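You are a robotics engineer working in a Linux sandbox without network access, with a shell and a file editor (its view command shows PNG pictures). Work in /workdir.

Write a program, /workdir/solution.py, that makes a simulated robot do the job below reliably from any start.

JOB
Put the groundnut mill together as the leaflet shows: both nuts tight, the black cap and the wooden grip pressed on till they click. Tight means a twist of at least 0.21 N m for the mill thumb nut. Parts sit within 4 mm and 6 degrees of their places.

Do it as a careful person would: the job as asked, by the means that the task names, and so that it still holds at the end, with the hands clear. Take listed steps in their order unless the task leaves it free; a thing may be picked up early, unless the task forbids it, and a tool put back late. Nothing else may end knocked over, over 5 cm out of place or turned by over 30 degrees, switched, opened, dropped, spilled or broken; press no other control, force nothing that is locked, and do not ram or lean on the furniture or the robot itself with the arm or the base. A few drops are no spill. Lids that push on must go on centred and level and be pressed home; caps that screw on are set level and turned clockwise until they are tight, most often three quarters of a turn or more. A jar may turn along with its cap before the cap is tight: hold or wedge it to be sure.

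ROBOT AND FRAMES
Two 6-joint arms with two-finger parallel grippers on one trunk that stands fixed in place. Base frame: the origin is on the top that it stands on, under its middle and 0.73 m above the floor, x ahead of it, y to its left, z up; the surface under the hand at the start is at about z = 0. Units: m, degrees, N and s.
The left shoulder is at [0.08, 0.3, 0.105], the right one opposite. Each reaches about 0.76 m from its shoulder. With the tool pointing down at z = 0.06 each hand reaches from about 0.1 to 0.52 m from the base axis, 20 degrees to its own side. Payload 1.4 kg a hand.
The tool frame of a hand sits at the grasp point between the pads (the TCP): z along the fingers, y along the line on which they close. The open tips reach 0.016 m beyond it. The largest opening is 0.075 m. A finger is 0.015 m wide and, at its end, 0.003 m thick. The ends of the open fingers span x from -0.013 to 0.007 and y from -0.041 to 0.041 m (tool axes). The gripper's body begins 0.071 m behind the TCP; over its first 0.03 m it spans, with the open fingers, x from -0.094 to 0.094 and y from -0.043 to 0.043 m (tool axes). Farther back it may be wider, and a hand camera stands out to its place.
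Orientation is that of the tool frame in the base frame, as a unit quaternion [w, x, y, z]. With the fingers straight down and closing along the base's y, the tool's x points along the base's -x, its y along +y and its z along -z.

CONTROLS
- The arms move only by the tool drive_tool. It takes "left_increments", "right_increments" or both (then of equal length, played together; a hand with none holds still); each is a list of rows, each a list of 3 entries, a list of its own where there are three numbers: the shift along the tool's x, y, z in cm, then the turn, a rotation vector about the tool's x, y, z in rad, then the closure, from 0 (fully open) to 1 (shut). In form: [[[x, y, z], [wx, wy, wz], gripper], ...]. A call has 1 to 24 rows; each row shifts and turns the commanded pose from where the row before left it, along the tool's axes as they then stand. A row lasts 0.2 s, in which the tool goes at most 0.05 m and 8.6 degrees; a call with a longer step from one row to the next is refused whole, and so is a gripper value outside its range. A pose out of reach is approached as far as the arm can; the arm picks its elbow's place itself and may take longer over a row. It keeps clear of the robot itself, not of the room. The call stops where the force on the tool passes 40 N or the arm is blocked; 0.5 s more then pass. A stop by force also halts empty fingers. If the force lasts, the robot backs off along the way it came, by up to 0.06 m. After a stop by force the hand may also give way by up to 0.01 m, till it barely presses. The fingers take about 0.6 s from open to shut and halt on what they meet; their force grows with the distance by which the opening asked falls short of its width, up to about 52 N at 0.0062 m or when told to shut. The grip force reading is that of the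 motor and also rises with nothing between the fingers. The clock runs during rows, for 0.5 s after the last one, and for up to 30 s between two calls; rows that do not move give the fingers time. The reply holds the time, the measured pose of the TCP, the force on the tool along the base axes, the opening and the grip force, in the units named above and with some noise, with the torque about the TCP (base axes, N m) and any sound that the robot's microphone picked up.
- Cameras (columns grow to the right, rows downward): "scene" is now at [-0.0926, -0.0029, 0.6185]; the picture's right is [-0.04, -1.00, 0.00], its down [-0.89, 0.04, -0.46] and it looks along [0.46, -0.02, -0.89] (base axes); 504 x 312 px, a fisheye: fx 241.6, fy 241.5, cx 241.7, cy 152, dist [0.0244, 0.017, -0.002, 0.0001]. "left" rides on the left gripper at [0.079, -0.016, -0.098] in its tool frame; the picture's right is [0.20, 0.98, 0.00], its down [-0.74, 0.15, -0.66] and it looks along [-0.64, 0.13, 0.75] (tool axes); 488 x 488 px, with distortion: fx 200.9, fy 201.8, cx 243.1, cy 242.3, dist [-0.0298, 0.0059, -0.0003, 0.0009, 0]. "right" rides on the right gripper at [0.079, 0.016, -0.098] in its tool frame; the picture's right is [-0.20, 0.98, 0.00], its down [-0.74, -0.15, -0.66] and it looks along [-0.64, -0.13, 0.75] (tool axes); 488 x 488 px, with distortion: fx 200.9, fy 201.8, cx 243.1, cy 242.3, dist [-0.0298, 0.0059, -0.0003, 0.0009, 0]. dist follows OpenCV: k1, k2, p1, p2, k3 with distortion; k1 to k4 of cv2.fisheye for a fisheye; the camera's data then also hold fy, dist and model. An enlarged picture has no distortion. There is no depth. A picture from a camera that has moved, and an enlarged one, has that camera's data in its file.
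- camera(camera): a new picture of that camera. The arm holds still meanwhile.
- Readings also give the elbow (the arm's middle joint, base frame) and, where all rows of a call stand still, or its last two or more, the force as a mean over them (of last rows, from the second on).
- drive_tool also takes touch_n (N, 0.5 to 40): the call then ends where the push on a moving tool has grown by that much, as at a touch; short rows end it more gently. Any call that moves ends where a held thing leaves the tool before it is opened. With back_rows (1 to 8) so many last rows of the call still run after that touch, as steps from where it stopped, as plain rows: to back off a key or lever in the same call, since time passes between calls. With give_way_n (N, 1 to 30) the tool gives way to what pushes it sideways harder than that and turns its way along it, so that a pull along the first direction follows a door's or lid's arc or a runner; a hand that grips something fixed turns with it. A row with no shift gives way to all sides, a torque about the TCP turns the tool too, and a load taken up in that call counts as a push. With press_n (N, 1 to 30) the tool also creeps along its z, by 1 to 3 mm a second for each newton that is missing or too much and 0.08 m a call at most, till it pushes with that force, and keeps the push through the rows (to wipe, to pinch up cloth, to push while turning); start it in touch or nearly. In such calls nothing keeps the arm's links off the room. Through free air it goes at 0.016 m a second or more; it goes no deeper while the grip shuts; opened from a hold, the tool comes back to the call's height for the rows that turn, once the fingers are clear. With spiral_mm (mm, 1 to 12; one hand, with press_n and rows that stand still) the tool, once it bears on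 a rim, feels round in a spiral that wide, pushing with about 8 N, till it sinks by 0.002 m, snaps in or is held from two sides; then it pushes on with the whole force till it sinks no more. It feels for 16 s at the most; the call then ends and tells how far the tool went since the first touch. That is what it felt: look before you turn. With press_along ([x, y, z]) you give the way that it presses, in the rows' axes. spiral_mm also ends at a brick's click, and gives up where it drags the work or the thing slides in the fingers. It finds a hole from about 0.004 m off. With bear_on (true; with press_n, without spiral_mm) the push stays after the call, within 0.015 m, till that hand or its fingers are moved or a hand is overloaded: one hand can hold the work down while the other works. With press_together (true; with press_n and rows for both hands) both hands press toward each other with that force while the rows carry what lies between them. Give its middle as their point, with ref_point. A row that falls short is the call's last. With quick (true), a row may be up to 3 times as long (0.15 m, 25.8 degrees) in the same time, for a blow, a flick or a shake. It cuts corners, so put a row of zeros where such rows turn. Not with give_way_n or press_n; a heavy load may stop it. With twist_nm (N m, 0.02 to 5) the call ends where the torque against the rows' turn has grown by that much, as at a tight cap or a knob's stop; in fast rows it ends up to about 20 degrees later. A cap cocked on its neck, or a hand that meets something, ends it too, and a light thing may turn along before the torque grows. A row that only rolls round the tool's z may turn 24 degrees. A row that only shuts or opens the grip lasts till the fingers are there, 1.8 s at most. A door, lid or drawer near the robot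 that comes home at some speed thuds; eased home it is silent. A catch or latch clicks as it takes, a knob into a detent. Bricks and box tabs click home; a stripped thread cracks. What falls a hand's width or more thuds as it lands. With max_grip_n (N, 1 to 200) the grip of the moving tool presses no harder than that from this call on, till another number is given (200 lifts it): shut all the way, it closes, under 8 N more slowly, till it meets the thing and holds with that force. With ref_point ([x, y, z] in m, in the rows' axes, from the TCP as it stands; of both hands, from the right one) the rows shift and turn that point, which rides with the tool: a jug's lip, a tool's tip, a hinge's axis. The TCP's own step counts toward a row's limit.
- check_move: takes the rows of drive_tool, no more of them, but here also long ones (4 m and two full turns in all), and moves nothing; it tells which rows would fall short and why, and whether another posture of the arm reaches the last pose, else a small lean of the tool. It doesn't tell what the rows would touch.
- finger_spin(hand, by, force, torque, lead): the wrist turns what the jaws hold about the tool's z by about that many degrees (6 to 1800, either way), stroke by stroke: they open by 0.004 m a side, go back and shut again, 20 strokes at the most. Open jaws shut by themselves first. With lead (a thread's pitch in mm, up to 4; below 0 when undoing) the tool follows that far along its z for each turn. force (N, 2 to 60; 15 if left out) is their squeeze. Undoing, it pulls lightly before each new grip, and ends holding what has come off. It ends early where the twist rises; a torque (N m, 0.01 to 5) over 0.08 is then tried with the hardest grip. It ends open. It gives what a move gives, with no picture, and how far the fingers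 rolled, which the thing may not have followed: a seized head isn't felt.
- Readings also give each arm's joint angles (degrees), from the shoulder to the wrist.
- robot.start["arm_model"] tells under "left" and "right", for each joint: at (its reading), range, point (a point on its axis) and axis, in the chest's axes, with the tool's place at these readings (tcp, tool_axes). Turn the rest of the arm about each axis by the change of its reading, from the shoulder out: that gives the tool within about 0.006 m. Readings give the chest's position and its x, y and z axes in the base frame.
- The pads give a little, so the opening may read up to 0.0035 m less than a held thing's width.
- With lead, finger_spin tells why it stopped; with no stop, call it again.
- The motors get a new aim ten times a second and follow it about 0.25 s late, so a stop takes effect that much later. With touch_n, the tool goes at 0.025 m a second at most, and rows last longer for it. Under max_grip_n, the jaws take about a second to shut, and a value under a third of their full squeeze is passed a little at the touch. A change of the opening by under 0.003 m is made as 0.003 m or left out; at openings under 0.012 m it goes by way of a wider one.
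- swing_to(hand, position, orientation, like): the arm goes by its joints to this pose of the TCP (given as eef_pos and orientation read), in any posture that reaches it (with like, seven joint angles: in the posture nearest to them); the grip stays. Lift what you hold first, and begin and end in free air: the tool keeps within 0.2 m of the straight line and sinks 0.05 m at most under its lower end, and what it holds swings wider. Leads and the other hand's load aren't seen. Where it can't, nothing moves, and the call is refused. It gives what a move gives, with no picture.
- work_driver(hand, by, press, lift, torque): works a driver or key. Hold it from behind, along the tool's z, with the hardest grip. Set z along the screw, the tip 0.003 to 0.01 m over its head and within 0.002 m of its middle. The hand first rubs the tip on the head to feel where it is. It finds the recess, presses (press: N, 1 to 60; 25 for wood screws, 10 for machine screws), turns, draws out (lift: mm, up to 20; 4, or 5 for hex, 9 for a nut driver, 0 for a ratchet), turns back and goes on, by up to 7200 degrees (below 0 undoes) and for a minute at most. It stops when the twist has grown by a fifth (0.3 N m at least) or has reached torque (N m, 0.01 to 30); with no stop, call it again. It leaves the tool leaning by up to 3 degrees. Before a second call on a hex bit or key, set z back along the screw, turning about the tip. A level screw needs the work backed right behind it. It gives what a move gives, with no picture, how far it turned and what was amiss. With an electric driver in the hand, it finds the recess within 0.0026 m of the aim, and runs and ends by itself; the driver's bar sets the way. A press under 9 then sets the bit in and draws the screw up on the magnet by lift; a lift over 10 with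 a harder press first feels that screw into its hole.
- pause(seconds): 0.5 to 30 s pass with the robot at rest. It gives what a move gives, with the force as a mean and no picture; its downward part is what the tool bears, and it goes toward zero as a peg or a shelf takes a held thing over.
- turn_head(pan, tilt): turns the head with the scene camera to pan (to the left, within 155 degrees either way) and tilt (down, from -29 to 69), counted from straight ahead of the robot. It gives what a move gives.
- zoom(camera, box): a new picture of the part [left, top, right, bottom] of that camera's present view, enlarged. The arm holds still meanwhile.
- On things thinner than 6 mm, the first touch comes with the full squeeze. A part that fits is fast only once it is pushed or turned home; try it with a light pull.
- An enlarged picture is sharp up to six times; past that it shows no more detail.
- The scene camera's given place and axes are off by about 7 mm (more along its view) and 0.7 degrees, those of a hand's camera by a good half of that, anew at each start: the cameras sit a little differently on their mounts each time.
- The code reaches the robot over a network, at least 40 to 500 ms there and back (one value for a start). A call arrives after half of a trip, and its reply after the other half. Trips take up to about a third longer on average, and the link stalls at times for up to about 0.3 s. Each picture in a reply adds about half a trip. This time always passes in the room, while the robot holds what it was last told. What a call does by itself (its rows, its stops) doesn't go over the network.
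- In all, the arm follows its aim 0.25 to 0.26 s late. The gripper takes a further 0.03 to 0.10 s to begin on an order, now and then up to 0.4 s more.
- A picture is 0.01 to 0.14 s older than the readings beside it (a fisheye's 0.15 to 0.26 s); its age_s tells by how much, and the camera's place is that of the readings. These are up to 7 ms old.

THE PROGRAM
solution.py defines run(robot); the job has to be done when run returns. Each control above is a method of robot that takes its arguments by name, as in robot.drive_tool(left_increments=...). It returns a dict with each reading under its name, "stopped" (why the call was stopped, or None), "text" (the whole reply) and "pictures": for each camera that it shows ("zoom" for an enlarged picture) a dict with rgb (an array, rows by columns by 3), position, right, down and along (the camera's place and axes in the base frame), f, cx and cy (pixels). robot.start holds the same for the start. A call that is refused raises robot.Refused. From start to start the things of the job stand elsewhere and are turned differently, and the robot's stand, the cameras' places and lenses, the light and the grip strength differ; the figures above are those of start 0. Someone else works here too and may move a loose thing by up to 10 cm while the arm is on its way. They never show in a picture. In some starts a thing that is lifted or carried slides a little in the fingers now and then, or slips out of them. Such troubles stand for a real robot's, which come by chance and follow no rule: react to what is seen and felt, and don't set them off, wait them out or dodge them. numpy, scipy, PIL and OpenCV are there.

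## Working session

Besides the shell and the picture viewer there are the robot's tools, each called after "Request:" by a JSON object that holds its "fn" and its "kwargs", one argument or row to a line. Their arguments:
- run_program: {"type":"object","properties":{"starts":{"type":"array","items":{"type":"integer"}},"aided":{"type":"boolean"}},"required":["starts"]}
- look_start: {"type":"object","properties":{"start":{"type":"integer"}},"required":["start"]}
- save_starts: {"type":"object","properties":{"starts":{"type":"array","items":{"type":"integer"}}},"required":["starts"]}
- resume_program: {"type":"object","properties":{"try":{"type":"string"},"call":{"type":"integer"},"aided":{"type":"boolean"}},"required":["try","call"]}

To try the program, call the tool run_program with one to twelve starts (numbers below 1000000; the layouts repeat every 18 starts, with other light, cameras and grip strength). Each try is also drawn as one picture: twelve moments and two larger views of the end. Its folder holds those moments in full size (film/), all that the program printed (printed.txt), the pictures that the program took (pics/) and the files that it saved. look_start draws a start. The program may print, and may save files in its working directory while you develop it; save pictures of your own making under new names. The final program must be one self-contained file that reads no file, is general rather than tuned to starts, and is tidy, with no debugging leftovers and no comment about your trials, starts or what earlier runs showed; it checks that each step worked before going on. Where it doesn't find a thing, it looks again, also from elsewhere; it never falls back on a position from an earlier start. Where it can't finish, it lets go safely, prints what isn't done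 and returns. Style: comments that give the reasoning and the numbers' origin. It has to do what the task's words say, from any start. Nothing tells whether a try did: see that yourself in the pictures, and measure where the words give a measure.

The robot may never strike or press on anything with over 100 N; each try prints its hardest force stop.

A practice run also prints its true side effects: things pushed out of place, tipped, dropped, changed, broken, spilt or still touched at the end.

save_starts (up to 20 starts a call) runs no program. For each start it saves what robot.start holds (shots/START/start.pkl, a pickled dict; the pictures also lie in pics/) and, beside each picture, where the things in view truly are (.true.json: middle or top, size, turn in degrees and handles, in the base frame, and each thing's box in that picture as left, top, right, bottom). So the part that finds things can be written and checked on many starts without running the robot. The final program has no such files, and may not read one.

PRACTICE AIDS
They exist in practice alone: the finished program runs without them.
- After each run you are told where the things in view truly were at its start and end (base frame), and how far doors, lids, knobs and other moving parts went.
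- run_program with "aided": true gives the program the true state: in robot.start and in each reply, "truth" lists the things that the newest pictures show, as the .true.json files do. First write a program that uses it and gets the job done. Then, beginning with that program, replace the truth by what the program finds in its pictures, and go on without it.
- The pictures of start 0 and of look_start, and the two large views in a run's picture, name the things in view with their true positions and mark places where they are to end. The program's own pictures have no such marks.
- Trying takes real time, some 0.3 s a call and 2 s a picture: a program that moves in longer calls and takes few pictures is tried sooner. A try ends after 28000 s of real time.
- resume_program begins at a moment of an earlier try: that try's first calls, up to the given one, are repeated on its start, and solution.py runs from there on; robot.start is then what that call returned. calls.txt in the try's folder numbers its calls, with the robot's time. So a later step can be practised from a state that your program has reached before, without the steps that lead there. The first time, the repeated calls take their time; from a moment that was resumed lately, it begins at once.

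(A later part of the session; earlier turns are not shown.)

```bash
cd /workdir/dev; sed -n 250,490p p8_table.py
```

```text
        elif np.abs(carry(level, hull_of(STAND)) - carry(self.stand, hull_of(STAND))).max() < 8 * MM:
            return
        for part in self.fitted:
            part.T = level @ inverse(self.stand) @ part.T
        self.stand = level
        for arm in self.arms:
            arm.unlearn()

    def survey(self):
        """Parks the arms and finds the parts still to be fitted, and all else that is in the way."""
        for arm in self.arms:
            self.park(arm)
        view = self.head_view()
        self.find_stand(view)
        colours = Colours(view)
        self.forget(*[p for p in self.parts(self.fitted) if self.has_gone(view, colours, p)])
        self.identify(view, colours, *self.bench)
        self.map_clutter(view, colours)
        if self.fixtures is None:
            self.fixtures = cKDTree(self.clutter)

    def forget(self, *parts):
        self.loose, self.lost = [p for p in self.loose if p not in parts], self.lost + list(parts)

    def was_lost(self, part):
        return part in self.loose and any(other.kind is part.kind for other in self.lost)

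    def has_gone(self, view, colours, part):
        """Whether bare table shows where the part was. The slim spindle goes with its holder."""
        if part.name == "spindle" and part.T[2, 2] > 0.9:
            return all(self.has_gone(view, colours, holder) for holder in self.named("holder"))
        pixels = view.project(carry(part.T, part.kind.core))
        return view.pick(colours.table & ~colours.blank, pixels, False).mean() > 0.3

    def missing(self, name):
        wanted = 1 if name == "holder" else sum(seat.name == name for seat in SEATS[len(self.fitted):])
        return wanted - len(self.named(name))

    def identify(self, view, colours, low, high, hidden=()):
        """Looks for the missing parts between two corners on the table. Large and brightly
        coloured things come first: they then explain their share of the picture."""
        for name in ("holder", "bowl", "hopper", "crank", "bridge", "nut", "grip", "upper burr",
                     "lower burr", "collar", "worm", "cap", "spindle"):
            count, found = self.missing(name), []
            # Nothing lies toppled before the work begins. The standing spindle goes with its holder.
            for rest in rests_of(name)[name == "spindle":1 if self.fixtures is None else None] * (count > 0):
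                found += [(score, Part(name, T)) for score, T in
                          search(view, colours, KINDS[name], rest, low, high, self.scene() + list(hidden), count)]
            for holder in self.named("holder") * (name == "spindle" and count > 0):
                part = Part(name, shifted(holder.T, 6 * MM * UP))
                support = fit([view], part.kind.solids, part.T, self.scene() + list(hidden), (2 * MM, 1 * DEG))[1]
                found.append((1.2 if self.fixtures is None else 0.6 + 1.5 * support, part))
            for score, part in sorted(((score - self.doubt(part), part) for score, part in found), key=lambda f: -f[0]):
                if score > 0.9 and self.missing(name) > 0 and all(length(p.middle - part.middle) > 0.015 for p in self.loose):
                    self.loose.append(part)

    def doubt(self, part):
        """What speaks against a find: that it was looked for there in vain, or that it
        is toppled, above all where something else has stood from the first."""
        doubt = 0.25 * sum(part.is_like(other) for other in self.lost)
        if part.toppled:
            doubt += 0.1 if self.fixtures.query(part.middle)[0] > 0.008 else 0.6
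        return doubt

    def map_clutter(self, view, colours):
        """Whatever is neither table nor a known thing is taken to be as big as it could
        be: a column on each spot, as high as the picture stays covered above it."""
        links = [([Lathe([(0, -70), (70, -35), (70, 35), (0, 70)])], pose(centre)) for arm in self.arms
                 for centre in np.vstack([arm_balls(arm.linkage, arm.q)[:5], arm.linkage.base])]
        plates = [([box(-55, 55, -125, 125, 0, 20)], pose(arm.linkage.base * [1, 1, 0])) for arm in self.arms]
        known = silhouette(view, self.scene() + links + plates, 5) | colours.blank
        spots = grid(BENCH[0] - [0, 0.1], BENCH[1] + 0.08, 0.008)
        on_table = view.pick(colours.table & ~colours.blank, view.project(spots), False)
        # The table ends at the first wide gap in its green; the rail beyond it mirrors some, too.
        rows, counts = np.unique(spots[on_table & (spots[:, 0] > 0.2) & (spots[:, 1] > 0), 1], return_counts=True)
        rows = rows[counts > 4]
        self.left_edge = float(rows[np.argmax(np.r_[np.diff(rows), 1] > 0.04)])
        strange = cv2.morphologyEx((~colours.table & ~known).astype(np.uint8), cv2.MORPH_OPEN, np.ones((3, 3))) > 0
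        spots = spots[spots[:, 1] < self.left_edge - 0.012]
        # Well behind the stand there are only the leaflets, which lean back by 25 degrees or so.
        lean = np.where(spots[:, 0] > self.stand[0, 3] + 0.16, np.tan(18 * DEG), 0)
        columns = spots[:, None] + np.arange(0, 0.28, 0.008)[:, None] * (UP + lean[:, None, None] * [1, 0, 0])
        pixels = view.project(columns)
        covered = view.pick(strange, pixels, False)
        standing = np.cumprod(covered | ~view.inside(pixels) | view.pick(known, pixels, True), 1) > 0
        standing &= np.cumsum(covered[:, ::-1] | ~view.inside(pixels)[:, ::-1], 1)[:, ::-1] > 0
        self.clutter = columns[standing & covered[:, :1]]

    # ---- moving

    def load_points(self, arm):
        return self.hold.point(skin_of(self.hold.part.kind.solids, 0.012)) if self.hold and self.hold.arm is arm else None

    def travel(self, arm, goal, gap=None):
        """Takes the arm through free air to a tool pose or to joint angles. Empty
        fingers get the given `gap`: if it is narrower before, and else afterwards."""
        goal = arm.joints(goal) if np.ndim(goal) == 2 else goal
        if arm.linkage.slack(goal) < 0:
            raise Trouble(f"a pose is out of the {arm.side} arm's reach")
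        if is_tucked(arm):
            self.sweep(arm, tucking(arm)[::-1])
        load, nodes = self.load_points(arm), [arm.q, goal]
        gap = arm.gap if gap is None or load is not None else gap
        if self.stand is not None:
            nodes = self.space(arm).route(arm, goal, min(arm.opening, gap or WIDEST), load)
        self.sweep(arm, nodes, min(gap, arm.gap))
        arm.set_gap(gap)

    def sweep(self, arm, nodes, gap=None):
        """Takes the joints from node to node, easing in and out of each leg."""
        path = []
        for a, b in zip(nodes, nodes[1:]):
            step = inverse(arm.tools(a)) @ arm.tools(b)
            count = int(max(length(step[:3, 3]) / 0.028, np.abs(b - a).max() / (5 * DEG))) + 3
            path += [a + (b - a) * (1 - np.cos(np.pi * (n + 1) / count)) / 2 for n in range(count)]
        stopped = arm.follow(path, gap)
        if stopped:
            raise Trouble(f"the {arm.side} arm was stopped on its way: {stopped}")
        arm.aim = arm.q + np.clip(arm.aim - arm.q, -arm.SAG, arm.SAG)

    def park(self, arm, tucked=False):
        if not is_parked(arm):
            self.travel(arm, PARK)
        if tucked and not is_tucked(arm):
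            self.sweep(arm, tucking(arm))

    def vantage(self, arm, room):
        """Goes to a place, `room` clear of things, from which the hand's camera sees the whole mill."""
        heading = np.arctan2(*(self.stand[:2, 3] - arm.linkage.base[:2])[::-1])
        back = np.array([np.cos(heading), np.sin(heading), 0])
        views = np.array([pose(self.stand[:3, 3] - d * back + z * UP, hand_axes(heading, t * DEG))
                          for d in (0.07, 0.11, 0.15, 0.2, 0.25, 0.31) for z, t in ((0.26, 32), (0.22, 25), (0.17, 18))])
        q = arm.joints(views)
        gap = max(arm.gap, 0.04)  # it looks between the fingers, too
        free = np.minimum(self.space(arm).clearance(arm, np.nan_to_num(q), gap, self.load_points(arm)), room)
        self.travel(arm, views[np.argmax(np.where(arm.linkage.slack(q) > 4 * DEG, free, -1))], gap)

    def bring_out(self, arm, part=None):
        """Only one arm is out at a time. Its first move is to get its bearings."""
        self.park(self.other(arm), part and at_foot(self.other(arm), part))
        if arm.at_mill is None:
            self.vantage(arm, 0.04)
            self.get_bearings(arm)
        arm.is_at(*arm.at_mill)

    def centre_frame(self):
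        """The head camera's given place is some 10 mm off, and so is all that it has seen. What both
        arms find when they get their bearings is that error; it matters close to the robot itself."""
        for arm in self.arms:
            with contextlib.suppress(Trouble):
                self.bring_out(arm)
        sighted = [arm for arm in self.arms if arm.at_mill]
        by = pose(-sum(arm.drift / len(sighted) for arm in sighted) * np.array([1, 1, 0]))
        self.stand, self.head.eye, self.clutter = by @ self.stand, by @ self.head.eye, carry(by, self.clutter)
        self.fixtures, self.left_edge = cKDTree(self.clutter), self.left_edge + by[1, 3]
        for part in self.loose:
            part.T = by @ part.T
        for arm in sighted:
            arm.sightings = [(q, by @ T, errors) for q, T, errors in arm.sightings]
            arm.at_mill = by @ arm.at_mill[0], arm.at_mill[1]
            arm.is_at(*arm.at_mill)

    def stand_in_view(self, arm, tool):
        """The share of the stand that lies within the 100 degrees of the hand's camera."""
        return np.mean(unit(carry(inverse(tool @ arm.mount) @ self.stand, STAND_SKIN))[:, 2] > np.cos(50 * DEG))

    def get_bearings(self, arm, also=()):
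        """Corrects the arm's readings by how its camera sees the stand and the parts that sit firmly on it.
        A true fit has a support of 0.5 to 0.7, a false one about 0.3. Returns the picture, which shows `also` too."""
        # From a level hand, or one over the crank, little but the top of the mill shows.
        top = arm.tool[2, 2] > -0.6 or self.stand_in_view(arm, arm.tool) < 0.12
        firm = [p for p in self.parts(self.loose)
                if p.name in ("bowl", "hopper", "bridge") + ("nut", "collar", "crank", "cap", "grip") * bool(top)]
        mill = STAND + [Placed(p.kind.solids, inverse(self.stand) @ p.T) for p in firm]
        rest = [(p.kind.solids, p.T) for p in self.parts(firm)]
        guess, found = (arm.tool, arm.q), []
        for roll in (None, 0, -5, 5)[arm.at_mill is None:]:
            arm.is_at(*guess)
            view = arm.look(np.vstack([carry(self.stand, hull_of(mill) * (1.1 if roll is None else 1.5))]
                                      + [carry(T, hull_of(solids)) for solids, T in self.load() + list(also)]))
            for attempt in range(5):
                others, before = rest + [arm.hand()] + self.load(), arm.tool
                if roll is not None and not attempt:
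                    start = turned_about(self.stand, view.eye[:3, 2] * roll * DEG, self.stand[:3, 3] + 0.08 * UP)
                    T, support = locate(view, mill, start, others, (0.025, 5 * DEG), 0.036, wide=True)
                else:
                    T, support = locate(view, mill, self.stand, others, (6 * MM, 1.5 * DEG), 0.012,
                                        carry(inverse(self.stand), before[:3, 3]))
                arm.is_at(self.stand @ inverse(T) @ before)
                view.eye = arm.tool @ arm.mount
                if length((arm.tool - before)[:3, 3]) < 3 * MM:
                    break
            support *= min(len(visible_edges(view, mill, self.stand, others)[0]) / 100, 1)  # few edges fit anywhere
            found.append((support, arm.tool, view))
            if support > 0.52:
                break
        support, tool, view = max(found, key=lambda f: f[0])
        self.blind = self.blind + 1 if support < 0.42 else 0
        if self.blind:
            arm.is_at(*guess)
            arm.at_mill = None
            raise Trouble(f"the {arm.side} hand's camera does not make out the stand")
        arm.is_at(tool)
        arm.learn(2 * MM, 0.5 * DEG)
        arm.at_mill = arm.tool, arm.q
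        return view

    def look_around(self, name):
        """Searches for a part with the hands' cameras: first where the head cannot see,
        and near where it was last. Each look takes in a patch round the nearly shut fingers."""
        spots, gap = grid(self.bench[0], (BENCH[1][0], self.left_edge), 0.025) + 0.01 * UP, 0.01
        spots = spots[cKDTree(carry(self.stand, STAND_SKIN)).query(spots)[0] > 0.012]

        def in_sight(eye, points, *more):
            return first_hit(self.scene() + list(more), eye, unit(points - eye)) > np.linalg.norm(points - eye, axis=1)
        last = [p.middle for p in self.lost if p.name == name][-1:] or [self.stand[:3, 3]]
        odds = np.exp(-np.linalg.norm((spots - last[0])[:, :2], axis=1) / 0.12)
        odds[in_sight(self.head.eye[:3, 3], spots)] *= 0.2
        looks = []
        for arm in self.arms:
            tools = spread_out(arm, (0.17, 0.24, 0.31, 0.38, 0.45), ((0.08, 5), (0.11, 30), (0.18, 15), (0.2, 35)),
                               (-70, -35, 0, 35, 70))
            # Each search draws other places to look from.
            tools = tools[(arm.linkage.slack(arm.joints(tools)) > 5 * DEG) & (np.random.random(len(tools)) < 0.5)]
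            for tool in tools[self.space(arm).clearance(arm, arm.joints(tools), gap) > 0.02]:
                eye = carry(tool, arm.mount[:3, 3])
                seen = np.flatnonzero((unit(spots - eye) @ tool[:3, :3] @ unit([-0.4, 0, 0.9]) > np.cos(24 * DEG))
                                      & (np.linalg.norm(spots - eye, axis=1) < 0.4))
                looks.append((arm, tool, seen[in_sight(eye, spots[seen], (hand_solids(gap), tool))]))
        for _ in range(12):
            arm, tool, seen = max(looks, key=lambda look: odds[look[2]].sum())
            odds[seen] *= 0.15
            self.bring_out(arm)
            self.travel(arm, tool, gap)
            view = arm.look(around(spots[seen], 0.01 + KINDS[name].size / 2))
            self.identify(view, Colours(view), spots[seen].min(0) - 0.02, spots[seen].max(0) + 0.02, [arm.hand()])
            if self.named(name):
                return
        raise Trouble(f"the {name} does not show")
```

```bash
cd /workdir/dev; cat p7_plan.py
```

```text
# ----------------------------------------------------------------------------
# Free space, grasps and routes.
# ----------------------------------------------------------------------------
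def hand_balls():
    """Balls (x, y, z, radius in tool axes) that cover a shut hand and its camera, and the
    way each goes as the hand opens. A finger is a wedge that widens away from the camera."""
    balls = []
    for z, xs, radius, out in ((13.5, (-2, 3.5), 2.5, 1.3), (7.5, (-9, -3, 3), 3.2, 2.2), (0, (-15, -6, 3.5), 4.5, 3),
                               (-11, (-24, -11, 2), 6.5, 4.5), (-24, (-35, -18, -1), 9, 7.5),
                               (-40, (-54, -29, -3), 12, 10.5), (-59, (-82, -56, -30, -4), 14, 12.5)):
        balls += [(x, side * out, z, radius) for x in xs for side in (-1, 1)]
    sides = [np.sign(ball[1]) for ball in balls]
    balls += [(x, y, -84, 16) for x in (-82, -57, -32, -7) for y in (-28, 0, 28)]
    balls += [(-68, 0, -105, 30), (-40, 0, -125, 33), (-44, 0, -162, 36), (12, 0, -119, 12), (42, 0, -116, 16),
              (84, -16, -111, 22), (84, 16, -111, 22)]
    return np.array(balls) * MM, np.pad(sides, (0, len(balls) - len(sides))) / 2


HAND, OPENS = hand_balls()


def hand_centres(T, gap):
    """Where the hand's balls are, for rows of tool poses."""
    return (HAND[:, :3] @ T[:, :3, :3].transpose(0, 2, 1) + T[:, None, :3, 3]
            + OPENS[:, None] * (T[:, :3, 1] * np.reshape(gap, (-1, 1)))[:, None])


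def arm_balls(linkage, q):
    """Centres of balls of radius LINK that cover the arm from shoulder to wrist."""
    shoulder, elbow, wrist, cross = np.moveaxis(linkage.skeleton(q), -2, 0)
    flat = unit((cross - linkage.base) * [1, 1, 0])
    motor = cross + 0.045 * np.cross(unit(cross - wrist), np.cross(UP, flat))
    return np.stack([shoulder + s * (elbow - shoulder) for s in (0.2, 0.4, 0.6, 0.8)]
                    + [elbow + s * (wrist - elbow) for s in (0, 0.2, 0.4, 0.6, 0.8, 1)] + [cross, motor], -2)


LINK = 0.042


def robot_rods(linkage, q):
    """Rods (end, end, radius) round the trunk, both arms' feet and one arm at rest. The robot
    keeps a hand, as it is read to stand, out of them. Their sizes are fitted to
    where check_move stops a hand; the metal itself is some 12 mm slimmer."""
    shoulder, elbow, wrist, cross = linkage.skeleton(q)
    x, y = linkage.base[:2]
    rods = [((0, 0, 0), (0, 0, 0.04), 55), ((-0.01, 0, 0), (-0.01, 0, 0.65), 35), (shoulder, shoulder, 52),
            (shoulder, elbow, 42), (elbow, wrist, 42), (cross, linkage.tool(q)[:3, 3], 110)]
    rods += [((x, side - 0.07, 0.039), (x, side + 0.07, 0.039), 44) for side in (y, -y)]
    return [(np.array(a), np.array(b), radius * MM) for a, b, radius in rods]


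def from_line(points, a, b):
    """The distances from points to the stretch from a to b."""
    along, off = unit(b - a), points - a
    return np.linalg.norm(off - np.clip(off @ along, 0, length(b - a))[..., None] * along, axis=-1)


class Space:
    """What is in the way: the table, points on the things on it, the wall on its left and the robot."""

    def __init__(self, points, wall, rods, daring):
        self.tree, self.wall, self.rods, self.daring = cKDTree(points), wall, rods, daring

    def from_robot(self, centres, radii):
        """The least distance from each row of balls to the robot's rods, as a column."""
        middles, least = centres.mean(1), np.full(len(centres), 0.08)
        size = np.max(np.linalg.norm(centres[0] - middles[0], axis=1) + radii) + 0.02
        for a, b, radius in self.rods:
            near = from_line(middles, a, b) < size + radius + least
            least[near] = np.minimum(least[near], (from_line(centres[near], a, b) - radii).min(1) - radius)
        return least[:, None]

    def room(self, centres, radii):
        gap = self.tree.query(centres, distance_upper_bound=float(np.max(radii)) + 0.04)[0]
        return np.minimum(np.minimum(gap, self.wall - centres[..., 1]) - radii, 0.04)

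    def clearance(self, arm, q, gap, load=None):
        """The least distance from arm, hand and load (points in tool axes) to anything,
        for each row of joints. The fingertips may come five times as near to the table."""
        T = arm.tools(q)
        links = arm_balls(arm.linkage, q + arm.offsets) + arm.drift
        centres, small = hand_centres(T, gap), HAND[:, 3] < 0.01
        least = [self.room(centres[:, small], HAND[small, 3]), self.room(centres[:, ~small], HAND[~small, 3]),
                 self.room(links, LINK), (centres[..., 2] - HAND[:, 3]) * np.where(HAND[:, 2] > -0.02, 5, 1)]
        # The readings' error shifts with the posture, so room from the robot's guard counts half.
        least += [self.from_robot(hand_centres(arm.linkage.tool(q), gap), HAND[:, 3]) / 2 + 2 * MM,
                  self.from_robot(centres, HAND[:, 3] - 0.012), self.from_robot(links[:, 4:], LINK)]
        # The hand against its own upper arm and base; check_move stops the camera 90 and 118 mm from them.
        own = np.concatenate([links[:, :4], np.tile(arm.linkage.base + arm.drift + UP * [[-0.03], [0.02]], (len(q), 1, 1))], 1)
        apart = np.linalg.norm(centres[:, [0, 1, -10, -8, -2, -1], None] - own[:, None], axis=3)
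        least += [apart[:, :4].min(2) - LINK - 0.035, apart[:, 4:, :4].min(2) - 0.083, apart[:, 4:, 4:].min(2) - 0.11]
        if load is not None:
            points = load @ T[:, :3, :3].transpose(0, 2, 1) + T[:, None, :3, 3]
            least += [self.room(points, 0.002), points[..., 2], self.from_robot(points, -0.01),
                      np.linalg.norm(points[:, :, None] - own[:, None], axis=3).min(2) - LINK - 0.01]
        return np.min([each.min(1) for each in least], 0)

    def merit(self, arm, tools, gaps):
        """How good tool poses are, from 0 (only just possible) to 1 (ample room and reach).
        There is one gap of the fingers for all, or one for each entry of the first axis."""
        q = arm.joints(tools.reshape(-1, 4, 4))
        gaps = np.repeat(gaps, len(q) // np.size(gaps))
        merit = np.minimum((arm.linkage.slack(q) - 3 * DEG) / (10 * DEG), 1)
        able = merit > -self.daring
        if able.any():
            merit[able] = np.minimum(merit[able], (self.clearance(arm, q[able], gaps[able]) - 3 * MM) / (9 * MM))
        return merit.reshape(tools.shape[:-2]) + self.daring

    def route(self, arm, goal, gap, load=None):
        """Joint angles that lead from where the arm is to `goal` through free air, over a
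        net of way points. In a tight spot the margin shrinks and the net grows denser."""
        ends = np.array([arm.q, goal])
        if self.clearance(arm, ends[1:], gap, load)[0] < 0:
            raise Trouble(f"there is no room for the {arm.side} arm where it is to go")
        raised = arm.joints(lifted(arm.tools(ends), [0.025, 0.05, 0.09, 0.15])).reshape(-1, 6)
        back = arm.joints([T @ pose((0, 0, -d)) for T in arm.tools(ends) for d in (0.04, 0.08)])
        net = arm.joints(spread_out(arm, (0.2, 0.29, 0.38, 0.47), ((0.1, 15), (0.18, 25), (0.27, 42), (0.36, 70))))
        scatter = np.random.default_rng(0).normal(0, np.array([6, 6, 8, 12, 15, 20]) * DEG, (80, 1, 6))
        for margin, more in ((0.022, 0), (0.012, 0), (0.012, 80), (0.005, 80)):
            nodes = np.vstack([raised, back, net, (ends + scatter[:more]).reshape(-1, 6)])
            nodes = nodes[arm.linkage.slack(nodes) > 3 * DEG]
            nodes = np.vstack([ends, nodes[self.clearance(arm, nodes, gap, load) > min(margin, 0.008)]])
            chain = self.shortest_way(arm, nodes, gap, load, margin)
            if chain:
                return nodes[chain]
        raise Trouble(f"there is no free way for the {arm.side} arm")

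    def shortest_way(self, arm, nodes, gap, load, margin):
        """The nodes that lead from the first to the second, or None. Legs are checked only as needed."""
        places, tight = arm.tools(nodes)[:, :3, 3], self.clearance(arm, nodes[:2], gap, load)
        far = np.linalg.norm(places[:, None] - places, axis=2) + 0.1 * np.linalg.norm(nodes[:, None] - nodes, axis=2)
        cost, checked = far + 0.03, set()
        for _ in range(500):
            total, before = dijkstra(cost, indices=0, return_predecessors=True)
            if not np.isfinite(total[1]):
                break
            chain = [1]
            while chain[0]:
                chain.insert(0, before[chain[0]])
            legs = [leg for leg in zip(chain, chain[1:]) if leg not in checked]
            if not legs:
                return chain
            for i, j in legs:
                checked.add((i, j))
                q = np.linspace(nodes[i], nodes[j], int(far[i, j] / 0.012) + 2)
                # Close to a tight start or goal the margin may be as small as it is there.
                away = np.linalg.norm(arm.tools(q)[:, None, :3, 3] - places[:2], axis=2)
                needed = np.minimum(np.min(tight - 0.002 + 0.15 * away, 1), margin)
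                if np.any(self.clearance(arm, q, gap, load) < needed):
                    cost[i, j] = cost[j, i] = np.inf
        return None


def spread_out(arm, radii, levels, turns=(0,)):
    """Tool poses all over an arm's share of the table. Levels are (height, tilt);
    `turns` head the hand aside from straight out."""
    azimuths = -np.sign(arm.linkage.base[1]) * np.arange(-30, 91, 15) * DEG
    return np.array([pose([*(arm.linkage.base[:2] + r * np.array([np.cos(a), np.sin(a)])), z],
                          hand_axes(a + aside * DEG, tilt * DEG))
                     for a in azimuths for r in radii for z, tilt in levels for aside in turns])


class Grasp:
    """A way to hold a part: the tool's pose in the part's frame and the width
    between the pads (given in mm and degrees). `slant` leans the whole hand about its
    heading, for a sloping wall. `cost`, and a tilt other than the `best`, count against it."""

    def __init__(self, point, heading, tilt, width, floor=0.0, depth=None, slant=0.0, spare=18, cost=0.0, best=25):
        lean = turn(slant * DEG * np.array([np.cos(heading * DEG), np.sin(heading * DEG), 0]))
        axes = lean @ hand_axes(heading * DEG, tilt * DEG)
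        if depth is None:
            # The pads take the point as deep between them as leaves the tips 3 mm over the floor.
            free = point[2] - floor - 3 - 6 * abs(axes[2, 0])
            depth = np.clip(16 - free / max(-axes[2, 2], 0.1), 3, 13)
        self.tool = self.start = pose((np.array(point) - axes @ [1, 0, depth]) * MM, axes)
        self.point, self.width, self.up = np.array(point) * MM, width * MM, lean @ UP
        self.gap = min(self.width + spare * MM, WIDEST)
        self.cost = cost + abs(abs(tilt) - best) / 200

    def as_held(self, T):
        """This grasp with the part at T in the hand."""
        grasp = copy.copy(self)
        grasp.tool = grasp.start = inverse(T)
        return grasp

    def askew(self, degrees=(0, 0, 0), aside=0):
        """This grasp begun turned (about the part's axes) or some millimetres aside, for where
        the hand cannot get at the part squarely. The closing pads bring the part into line."""
        grasp = copy.copy(self)
        grasp.start = turned_about(self.tool, np.array(degrees) * DEG, self.point) @ pose((0, aside * MM, 0))
        grasp.gap = min(self.gap + 0.2 * MM * length(degrees), WIDEST)
        grasp.cost += length(degrees) / 100 + abs(aside) / 25
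        return grasp

    def wide_open(self):
        grasp = copy.copy(self)
        grasp.gap, grasp.cost = WIDEST, self.cost + 0.02
        return grasp


def grasps_for(part):
    """The ways to take a part. Wide open, the fingers get 12 mm farther round the trunk's foot."""
    grasps = holds_on(part)
    return grasps + [grasp.wide_open() for grasp in grasps if length(part.middle[:2]) < 0.12]


def holds_on(part):
    """The ways to hold a part. One that has toppled may also be taken from its side or from below."""
    name, tilts = part.name, (-15, 0, 12, 22, 28, 34, 39, 43)
    steep = [50, 58, 66, 78, 90, 102, 114, 126, 133, 140, 160, -70, -90, -110, -126, -133, -140, -160] * bool(part.toppled)
    if name in ("lower burr", "upper burr"):
        return ([Grasp((0, 0, 9), 0, t, 56).askew(aside=aside) for t in tilts for aside in (0, -5, 5)]
                + [Grasp((0, 0, 8), 0, t, 56, depth=10) for t in steep])
    if name == "bowl":
        return [Grasp((0, 0, 18), 0, t, 37.8, floor=5.3) for t in tilts]
    if name == "spindle":
        return [Grasp((0, 0, z), 0, t, 10, depth=13.5 + part.toppled, cost=(z - 125) / 150)
                for z in (125, 145) for t in (22, 28, 34, 39, 45, 55, *steep[1:])]
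    if name == "hopper":
        # Across the wall, clear of the ears. The pads settle midway between the cone's slope and the upright rim.
        return [Grasp((48.5 * np.cos(a * DEG), 48.5 * np.sin(a * DEG), 40), a + 90 * s, t, 9, depth=5,
                      slant=17 * s, spare=24)
                for a in range(30, 151, 12) for s in (-1, 1) for t in (*tilts, *steep[:3])]
    if name == "bridge":
        # Across the middle ring the fingers can turn 24 degrees before they meet the bar.
        # Held by its far half, its near end would hide everything from the camera.
        return ([Grasp((-28, 0, 8), 0, t, 13.6, cost=0.15) for t in tilts]
                + [Grasp((0, 0, 8), h, t, 24, cost=0.01 * (24 - abs(h)))
                   for h in (-24, -16, 16, 24) for t in (*tilts, 48, 54, 59)])
    if name == "crank":
        grasps = [Grasp((x, 0, 7), h, t, 13.6).askew((0, 0, a))
                  for x in (30, 55) for h in (0, 180) for t in (*tilts, 48, 54) for a in (0, -14, 14, -28, 28)]
        if part.toppled:  # held by its pin, tilting the hand rights it; by its bar it can at least be moved
            side = np.sign(part.T[2, 1])
            grasps += [Grasp((PIN, 0, 31), 90 * s * side, -s * t, 8, depth=11, best=90) for s in (-1, 1) for t in range(62, 135, 9)]
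            grasps += [Grasp((x, 0, 5.6), h, t, 10, depth=11, slant=(h - 90) * side).askew((0, a, 0))
                       for x in (30, 55) for h in (0, 180) for t in (0, 20, 34, 43, 52) for a in (0, -14, 14, -28, 28)]
        return grasps
    if name == "grip":  # the less the hand is tilted at the pin, the more of the mill its camera sees
        return [Grasp((0, 0, 20), 0, s * t, 24, depth=9 + abs(t - 90) / 20, best=58).askew((a, 0, 0))
                for s in (-1, 1) for t in range(50, 131, 8) for a in (0, -18, 18, -32, 32)]
    height, width = {"worm": (22, 24.2), "nut": (13, 29.2), "collar": (19, 22), "cap": (11, 22)}[name]
    upturned = 10.5 if name == "nut" else height
    return ([Grasp((0, 0, height), 0, t, width) for t in tilts]
            + [Grasp((0, 0, height), 0, t, width, depth=10) for t in steep if abs(t) < 130]
            + [Grasp((0, 0, upturned), 0, t, width, depth=12) for t in steep if abs(t) > 130])


def alike(kind, T):
    """The poses in which a part at T looks the same."""
    period = kind.period or 10 * DEG
    return np.array([T @ upright((0, 0, 0), a) for a in np.arange(0, 2 * np.pi - 1e-6, period)])


def lifted(poses, heights):
    out = np.repeat(poses[..., None, :, :], len(heights), -3)
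    out[..., 2, 3] += heights
    return out
```

```bash
cd /workdir/dev; cat p9_plan.py p5_find.py
```

```text
# ----------------------------------------------------------------------------
# Choosing the arm and the grasp with which to move a part.
# ----------------------------------------------------------------------------
class Move:
    """A part goes from `source` to `target` (its poses, each spun about its own axis to
    suit the grasp): onto its seat, which it enters turned by `twist`, or onto the table."""

    def __init__(self, merit, arm, grasp, source, target, twist=0.0, seat=None):
        self.merit, self.arm, self.grasp = merit, arm, grasp
        self.source, self.target, self.twist, self.seat = source, target, twist, seat

    def at(self, height, twist=0.0):
        """The part's pose over its target."""
        return shifted(self.target @ upright((0, 0, 0), twist), (height - self.target[2, 3]) * UP)


def approach(name, grasp, T):
    """The offset from which the hand goes straight to its grasp on a part at T."""
    tool = T @ grasp.tool
    if name == "spindle" and T[2, 2] > 0.9:
        return -0.045 * tool[:3, 2]
    if name == "hopper":
        return 0.045 * T[:3, :3] @ grasp.up
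    near = carry(T, KINDS[name].skin)
    near = near[np.linalg.norm((near - tool[:3, 3])[:, :2], axis=1) < 0.03]
    return UP * (near[:, 2].max() - tool[2, 3] + 0.035)


LIFT = 0.058  # takes the spindle out of its holder, and any other part over its neighbours
ENOUGH = 0.08  # the least merit with which a move is tried


def best_pair(picks, puts, grasps):
    """The grasp that serves best at both ends of a move, and its merit (None if none serves)."""
    both = np.minimum(picks, puts)
    merits = np.where(both > ENOUGH, both - [g.cost for g in grasps], -np.inf)
    i = int(np.argmax(merits + 0.2 * (picks + puts)))
    return i, merits[i] if both[i] > ENOUGH else None


class Planner(Table):
    def __init__(self, robot):
        super().__init__(robot)
        self.mishaps = []  # (arm, tool pose) wherever taking, seating or turning a part has failed

    @contextlib.contextmanager
    def noting_mishap(self, arm, tool):
        try:
            yield
        except Trouble:
            self.mishaps.append((arm, tool))
            raise

    def wary(self, arm, tools, merits):
        """Marks down the merits of tool poses close to those that have failed; three failures rule one out."""
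        for failed, T in self.mishaps:
            near = ((np.linalg.norm(tools[..., :3, 3] - T[:3, 3], axis=-1) < 0.02)
                    & (np.sum(tools[..., :3, :3] * T[:3, :3], (-2, -1)) > 1 + 2 * np.cos(14 * DEG)))
            merits = np.where(near & (failed is arm), 0.6 * np.minimum(merits, 0.3), merits)
        return merits

    def slide_of(self, name):
        """The spare height planned for a part. The spindle may slide in the
        fingers until they meet its hexagon, and the hand then has to go that much higher."""
        return 0.04 * (name == "spindle" and not self.daring and not self.hold)

    def pick_merits(self, space, arm, name, T, grasps):
        """For each grasp, how well the arm can take the part from T, and in which spin."""
        spun, lying = alike(KINDS[name], T), T[2, 2] < 0.9 and name != "hopper"
        tools = spun[None] @ np.array([g.start for g in grasps])[:, None]
        ways = np.zeros(tools.shape[:2] + (4, 3))
        for i, grasp in enumerate(grasps):
            way = T[:3, :3].T @ approach(name, grasp, T)
            ways[i] = np.array([0, 0.6, 1.3, 0])[:, None] * (T[:3, :3] @ way if lying else (spun[:, :3, :3] @ way)[:, None])
        ways[..., 3, 2] = LIFT + self.slide_of(name)
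        tools = np.repeat(tools[:, :, None], 4, 2)
        tools[..., :3, 3] += ways
        merits = space.merit(arm, tools, [g.gap for g in grasps]).min(2)
        # Of equally good ways, the one with the wrist straightest; the closing line level.
        q = np.nan_to_num(arm.joints(tools[:, :, 0]))
        merits = merits - 0.1 * np.abs(q[..., 5]) - lying * np.abs(tools[:, :, 0, 2, 1]) * (merits > 0) * merits
        merits = self.wary(arm, tools[:, :, 0], merits)
        return merits.max(1), spun[merits.argmax(1)]

    def seat_merits(self, space, arm, seat, grasps):
        """For each grasp, how well the arm can bring it to its seat,
        in which spin, and with which twist."""
        spun = alike(KINDS[seat.name], self.stand @ seat.place)
        heights = np.linspace(seat.top + 12 * MM + self.slide_of(seat.name), seat.release + 4 * MM, 4) - seat.height
        twists, astray = np.zeros(1), np.zeros(len(spun))
        if seat.name == "bridge":  # above the studs it is free to turn on the spindle
            twists = np.array([0, -15, 15, -30, 30]) * DEG
        if seat.name == "crank":  # it goes on in any of the hexagon's six ways, and is turned to its place later
            hexagon_yaw = yaw_of(self.fitted[SPINDLE].T) if len(self.fitted) > SPINDLE else 0.0
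            astray = wrap(hexagon_yaw - yaw_of(spun[0]) + np.arange(6) * 60 * DEG)
            spun = np.array([spun[0] @ upright((0, 0, 0), a) for a in astray])
        kept = (1, 0.7, 0, 0)  # the twist is taken out on the way from the spindle's tip to the studs
        ways = np.array([[[shifted(T @ upright((0, 0, 0), twist * share), z * UP) for z, share in zip(heights, kept)]
                          for twist in twists] for T in spun])
        paths = ways @ np.array([g.tool for g in grasps])[:, None, None, None]
        roll = np.nan_to_num(arm.joints(paths[..., -1, :, :]))[..., 5]
        merits = space.merit(arm, paths, [g.width + 8 * MM for g in grasps]).min(-1)
        merits -= 0.1 * np.abs(roll) + 0.2 * np.abs(twists) + 0.15 * np.abs(astray)[:, None]
        merits = self.wary(arm, paths[..., 0, :, :], merits)
        spin, twist = np.divmod(merits.reshape(len(grasps), -1).argmax(1), len(twists))
        return merits.max((1, 2)), spun[spin], twists[twist]

    def space_at(self, arm, part, step):
        """The free space as it will be when the given step begins."""
        earlier = SEATS[len(self.fitted):step]
        return self.space(arm, [part] + [p for seat in earlier for p in self.named(seat.name)],
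                          [Part(seat.name, self.stand @ seat.place) for seat in earlier])

    def seat_ways(self, part, step):
        """For each arm: the space at that step, the grasps with which it can seat the part, and how."""
        # With a hand nearer level, the camera would not see the peg. The grip leaves no choice.
        grasps, ways = np.array([g for g in grasps_for(part) if g.tool[2, 2] < -0.5 or part.name == "grip"]), []
        for arm in self.arms:
            space = self.space_at(arm, part, step)
            merits, targets, twists = self.seat_merits(space, arm, SEATS[step], grasps)
            able = merits > ENOUGH
            if able.any():
                ways.append((arm, space, grasps[able], merits[able], targets[able], twists[able]))
        return ways

    def direct_move(self, part, T, step, ways):
        """The best way to take a part from T straight to its seat, or None."""
        moves = []
        for arm, space, grasps, puts, targets, twists in ways:
            picks, sources = self.pick_merits(space, arm, part.name, T, grasps)
            i, merit = best_pair(picks, puts, grasps)
            if merit is not None:
                moves.append(Move(merit, arm, grasps[i], sources[i], targets[i], twists[i], SEATS[step]))
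        return max(moves, key=lambda move: move.merit, default=None)

    def free_spots(self, part, rest):
        """Poses on clear table in the head's sight, those in easy reach of both arms first."""
        spots = grid((0.14, -0.28), (0.5, min(self.left_edge - 0.08, 0.4)), 0.03)
        things = np.vstack([carry(self.stand, STAND_SKIN), self.clutter]
                           + [carry(p.T, p.kind.skin) for p in self.loose if p is not part])
        room = cKDTree(things * [1, 1, 0]).query(spots)[0] - np.linalg.norm(
            (carry(rest, part.kind.corners) - carry(rest, part.kind.middle))[:, :2], axis=1).max() * (
            {"crank": 0.6, "bridge": 0.6, "spindle": 0.3}.get(part.name, 1))
        eye = self.head.eye[:3, 3]
        seen = np.isinf(first_hit(self.scene(part), eye, unit(spots - eye)))
        worth = np.minimum(room, 0.05) - 0.1 * np.linalg.norm(spots - [0.3, 0, 0], axis=1)
        chosen = []
        for spot in spots[np.argsort(-worth)][((room > 0.012) & seen)[np.argsort(-worth)]]:
            if all(length(spot - other) > 0.05 for other in chosen):
                chosen.append(spot)
        period = part.kind.period if rest[2, 2] ** 2 > 0.9 else 2 * np.pi
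        rest, tree = shifted(rest, -carry(rest, part.kind.middle) * [1, 1, 0]), cKDTree(things * [1, 1, 0])
        poses = [upright(spot, yaw) @ rest for spot in chosen for yaw in np.arange(0, period + 1e-6, 30 * DEG)]
        return [T for T in poses if tree.query(carry(T, part.kind.skin) * [1, 1, 0])[0].min() > 0.012]

    def staging_move(self, part, rests, onward=lambda T: 1.0):
        """The best way to set a part down in one of some rests, or None. `onward`
        tells the merit with which it can go on from a pose, or None if it cannot."""
        grasps, starts, best = np.array(grasps_for(part)), [], None
        for arm in self.arms:
            space = self.space(arm, [part])
            picks, sources = self.pick_merits(space, arm, part.name, part.T, grasps)
            able = np.argsort(-picks + [g.cost for g in grasps])[:min(np.sum(picks > ENOUGH), 40)]
            if len(able):
                starts.append((arm, space, grasps[able], picks[able], sources[able]))
        for tried, T in enumerate(T for rest in rests for T in self.free_spots(part, rest)):
            if not starts or best and best.merit > 0.9 - 0.01 * tried:
                break
            later = onward(T)
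            for arm, space, some, picks, sources in starts * (later is not None):
                puts, targets = self.pick_merits(space, arm, part.name, T, [g.as_held(inverse(g.tool)) for g in some])
                i, merit = best_pair(picks, puts, some)
                if merit is not None:
                    merit = min(merit, later) + 0.2 * (merit + later)
                    if best is None or merit > best.merit:
                        best = Move(merit, arm, some[i], sources[i], targets[i])
        return best

    def detour(self, part, step, ways):
        """The best way to set a part down where it can go on to its seat from, or None.
        A toppled part may have to be turned on its side for that, or round on it."""
        return self.staging_move(part, rests_of(part.name)[part.name == "spindle":1 + part.toppled],
                                 lambda T: getattr(self.direct_move(part, T, step, ways), "merit", None))

    def choose_move(self, part, step):
        ways = self.seat_ways(part, step)
        direct = self.direct_move(part, part.T, step, ways)
        if direct and (direct.merit > 0.3 or part.staged):
            return direct
        staging = part.staged < 6 and self.detour(part, step, ways)
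        if part.toppled and part.staged < 6 and not direct:
            # It takes more moves yet: first it comes onto its side, or at least into easy reach, turned another way.
            # Close over the table a hand can swing through only 80 degrees; the part tips the last 10.
            # The crank tips onto its foot by itself from 56 degrees on.
            rests = [pose(axes=spins(1, 100 * DEG))] * bool(part.T[2, 2] < -0.9)
            rests += [turned_about(part.T, 0.65 * swing(part.T[:3, 2], UP), part.middle)] * (part.name == "crank")
            for rest in rests + [turned_about(part.T, 50 * DEG * UP, part.middle)]:
                staging = staging or self.staging_move(part, [on_table(part.name, rest)])
        if staging and (direct is None or staging.merit > direct.merit + 0.35):
            return staging
        if direct is None:
            if self.daring > 0.25:  # it may have been seen wrongly
                self.forget(part)
            self.daring = min(self.daring + 0.15, 0.3)
            raise Trouble(f"no arm can bring the {part.name} from where it lies")
        return direct

    def best_pick(self, part, step):
        """The best way to take hold of a part where it is, when the given step begins."""
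        grasps, moves = grasps_for(part), []
        for arm in self.arms:
            picks, sources = self.pick_merits(self.space_at(arm, part, step), arm, part.name, part.T, grasps)
            i = best_pair(picks, picks, grasps)[0]
            moves.append(Move(picks[i], arm, grasps[i], sources[i], sources[i]))
        return max(moves, key=lambda move: move.merit)

    def early_move(self):
        """A part that the growing mill would put out of reach, and a move that fetches it now (else None)."""
        for step in range(len(self.fitted) + 1, len(SEATS)):
            for part in self.named(SEATS[step].name):
                part.reach = part.reach or self.best_pick(part, step).merit
                if part.reach < 0.25 and self.best_pick(part, 0).merit > max(part.reach, ENOUGH) + 0.05:
                    move = self.detour(part, step, self.seat_ways(part, step))
                    if move:
                        return part, move
        return None


# ----------------------------------------------------------------------------
# Finding things on the table by colour, outline and edges.
# ----------------------------------------------------------------------------
def stitched(tiles, focal=850.0):
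    """One picture from enlarged pictures that a camera took without moving."""
    ends = [(np.array([[0, 0], t["rgb"].shape[1::-1]]) - [t["cx"], t["cy"]]) / t["f"] for t in tiles]
    low, high = np.min(ends, (0, 1)), np.max(ends, (0, 1))
    size = tuple(int(n) for n in (high - low) * focal)
    total, weight = 0, 1e-6
    for tile in tiles:
        k = focal / tile["f"]
        warp = np.c_[np.eye(2) * k, -low * focal - k * np.array([tile["cx"], tile["cy"]])]
        ramps = [np.minimum(np.arange(n) + 1, n - np.arange(n)) for n in tile["rgb"].shape[:2]]
        share = cv2.warpAffine(np.minimum.outer(*ramps).astype(np.float32) ** 2, warp, size)[..., None]
        total += share * cv2.warpAffine(tile["rgb"], warp, size, borderMode=cv2.BORDER_REPLICATE)
        weight += share
    return dict(tiles[0], rgb=(total / weight).astype(np.uint8), f=focal, cx=-low[0] * focal, cy=-low[1] * focal)


class Colours:
    """Sorts a view's pixels by their colour against the green table's, which
    cancels the camera's cast and the light. warm is log(red / green), cool is
    log(blue / green) and bright is log(green), each less the table's."""

    def __init__(self, view):
        log = cv2.GaussianBlur(view.log, (0, 0), 0.7)
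        r, g, b = log.transpose(2, 0, 1)
        green = (g - r > 0.07) & (2 * g - r - b > 0.08) & (g > 3.6)
        r, g, b = (log - (np.median(log[green], 0) if green.any() else 0)).transpose(2, 0, 1)
        self.warm, self.cool, self.bright = r - g, b - g, g
        self.blank = view.rgb.max(2) == 0
        # Measured (warm, cool): table within 0.06 of nought, greys (0.17, 0.1 to 0.2),
        # wood (0.42, -0.1 to -0.25), brass (0.38, -0.67), red paint (0.9, 0.1).
        red = self.warm > 0.6
        gold = ~red & (self.cool < -0.38) & (self.warm > 0.12)
        wood = ~red & ~gold & (self.warm > 0.29) & (self.cool < 0.03)
        # Black gloss mirrors the table's green, but darker than any shadow.
        self.table = ~gold & (0.7 * self.warm + 0.3 * self.cool < 0.085) & (self.bright > -0.8)
        grey = ~(red | gold | wood | self.table | self.blank)
        self.masks = {"red": red, "gold": gold, "wood": wood,
                      "light": grey & (self.bright > -0.65), "dark": grey & (self.bright < -0.15)}


def silhouette(view, scene, grown=0):
    """The pixels that the scene's solids cover, widened by `grown` pixels."""
    mask = np.zeros((view.height, view.width), np.uint8)
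    for solids, T in scene:
        for solid in solids:
            points = carry(T, solid.hull())
            if np.max((points - view.eye[:3, 3]) @ view.eye[:3, 2]) > 0.01:
                cv2.fillConvexPoly(mask, cv2.convexHull(np.round(view.project(points)).astype(np.int32)), 1)
    return cv2.dilate(mask, np.ones((2 * grown + 1,) * 2, np.uint8)) > 0


def outline_match(view, image, kind, poses, fine=True):
    """For each pose, the image's mean within the part's outline less that just
    outside it. For an image that is 1 on the part's colour, a true pose gives about 1."""
    def seen(points, poses):
        return view.project(points @ poses[:, :3, :3].transpose(0, 2, 1) + poses[:, None, :3, 3])

    scores = view.pick(image, seen(kind.patch if fine else kind.core, poses), 0.5).mean(1)
    likely = scores > (0 if fine else 0.55)
    angles = np.linspace(0, 2 * np.pi, 33 if fine else 13)[1:]
    ways = np.c_[np.cos(angles), np.sin(angles)]
    corners = seen(kind.corners, poses[likely])
    rim = np.take_along_axis(corners, np.argmax(corners @ ways.T, 1)[..., None], 1)
    rim = np.concatenate([rim, (rim + np.roll(rim, 1, 1)) / 2], 1)
    ways = np.vstack([ways, unit(ways + np.roll(ways, 1, 0))])
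    scale = view.focal[0] / np.linalg.norm(poses[likely, :3, 3] - view.eye[:3, 3], axis=1)
    scores[likely] -= view.pick(image, rim + ways * scale[:, None, None] * (2 if fine else 5) * MM, 0.5).mean(1)
    return np.where(likely, scores, 0)


def grid(low, high, step):
    x, y = np.meshgrid(*[np.arange(a, b + step / 2, step) for a, b in zip(low[:2], high[:2])])
    return np.c_[x.ravel(), y.ravel(), 0 * x.ravel()]


def search(view, colours, kind, rest, low, high, known, count=1):
    """Looks for a part that rests on the table in the pose `rest`, at any turn,
    with its middle between the corners low and high. `known` is the scene of
    things already placed. Returns (score, pose) for the likely spots, best first."""
    image = colours.masks[kind.colour].astype(np.float32)
    image[silhouette(view, known, 1) | colours.blank] = 0.5
    middle = carry(rest, kind.middle)
    period = kind.period if rest[2, 2] ** 2 > 0.9 else 2 * np.pi
    yaws = np.arange(0, period + 1e-6, min(7 * MM / kind.size, 15 * DEG))
    spots = grid(low, high, np.clip(kind.size / 10, 3 * MM, 7 * MM)) + middle[2] * UP
    # Only spots near a rim of the right colour can hold the part.
    span = int(kind.size * view.focal[0] / length(spots.mean(0) - view.eye[:3, 3])) | 1
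    share = view.pick(cv2.blur((image > 0.7).astype(np.float32), (span, span)), view.project(spots), 0)
    spots = spots[(share > 0.04) & (view.pick(cv2.dilate(colours.table.astype(np.uint8), np.ones((3 * span,) * 2)),
                                             view.project(spots), 0) > 0)]
    if len(spots) == 0:
        return []
    poses = np.tile([upright((0, 0, 0), yaw) @ shifted(rest, -middle) for yaw in yaws], (len(spots), 1, 1, 1))
    poses[..., :3, 3] += spots[:, None]
    scores = np.stack([outline_match(view, image, kind, poses[:, j], False) for j in range(len(yaws))], 1)
    found = []
    while len(found) < 14 and scores.max() > 0.25 and sum(f[0] > 1.35 for f in found) < count:
        i, j = np.unravel_index(np.argmax(scores), scores.shape)
        # Trying the other quarter turns too tells the ends and sides of a nearly even part apart.
        quarters = range(int(round((yaws[-1] - yaws[0]) / (np.pi / 2))) or 1)
        starts = [turned_about(poses[i, j], n * np.pi / 2 * UP, spots[i]) for n in quarters]
        found.append(max((judged(view, colours, image, kind, T, known) for T in starts), key=lambda f: f[0]))
        scores[np.linalg.norm(spots - spots[i], axis=1) < kind.size + 8 * MM] = 0
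    return sorted(found, key=lambda f: -f[0])


def judged(view, colours, image, kind, T, known):
    """Fits the part's edges from T. The score adds outline and edges, each up to
    1, and takes off for a grey of the wrong shade."""
    for step in (3 * MM, 2 * MM, 1 * MM):
        turns = (0, -0.7, 0.7) if kind.period or abs(T[2, 2]) < 0.9 else (0,)
        near = np.array([shifted(turned_about(T, UP * n * step / kind.size, carry(T, kind.middle)), by)
                         for by in grid([-step] * 2, [step] * 2, step) for n in turns])
        scores = outline_match(view, image, kind, near)
        T = near[np.argmax(scores)]
    if scores.max() < 0.3:
        return float(scores.max()), T
    spread = ([3 * MM, 3 * MM, 0.3 * MM], [0.2 * DEG, 0.2 * DEG, 5 * DEG])
    T, support = max((fit([view], kind.solids, T, known, spread, reach=reach * MM) for reach in (1.5, 4)),
                     key=lambda f: f[1])
    if kind.bore:
        # The bore is what tells a burr from the cooker's discs of the same size.
        support = (support + edge_strengths(view, kind.bore, T, known).mean()) / 2
    score = outline_match(view, image, kind, T[None])[0] + support
    if kind.shade is not None:
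        pixels = view.project(carry(T, kind.patch))
        pixels = pixels[view.pick(image, pixels, 0) > 0.7]
        if len(pixels):
            cool, bright = (np.percentile(view.pick(i, pixels, 0), 60) for i in (colours.cool, colours.bright))
            score -= max(abs(cool - kind.shade[0]) - 0.03, 0) * 6 + max(abs(bright - kind.shade[1]) - 0.25, 0) * 2
    return float(score), T
```

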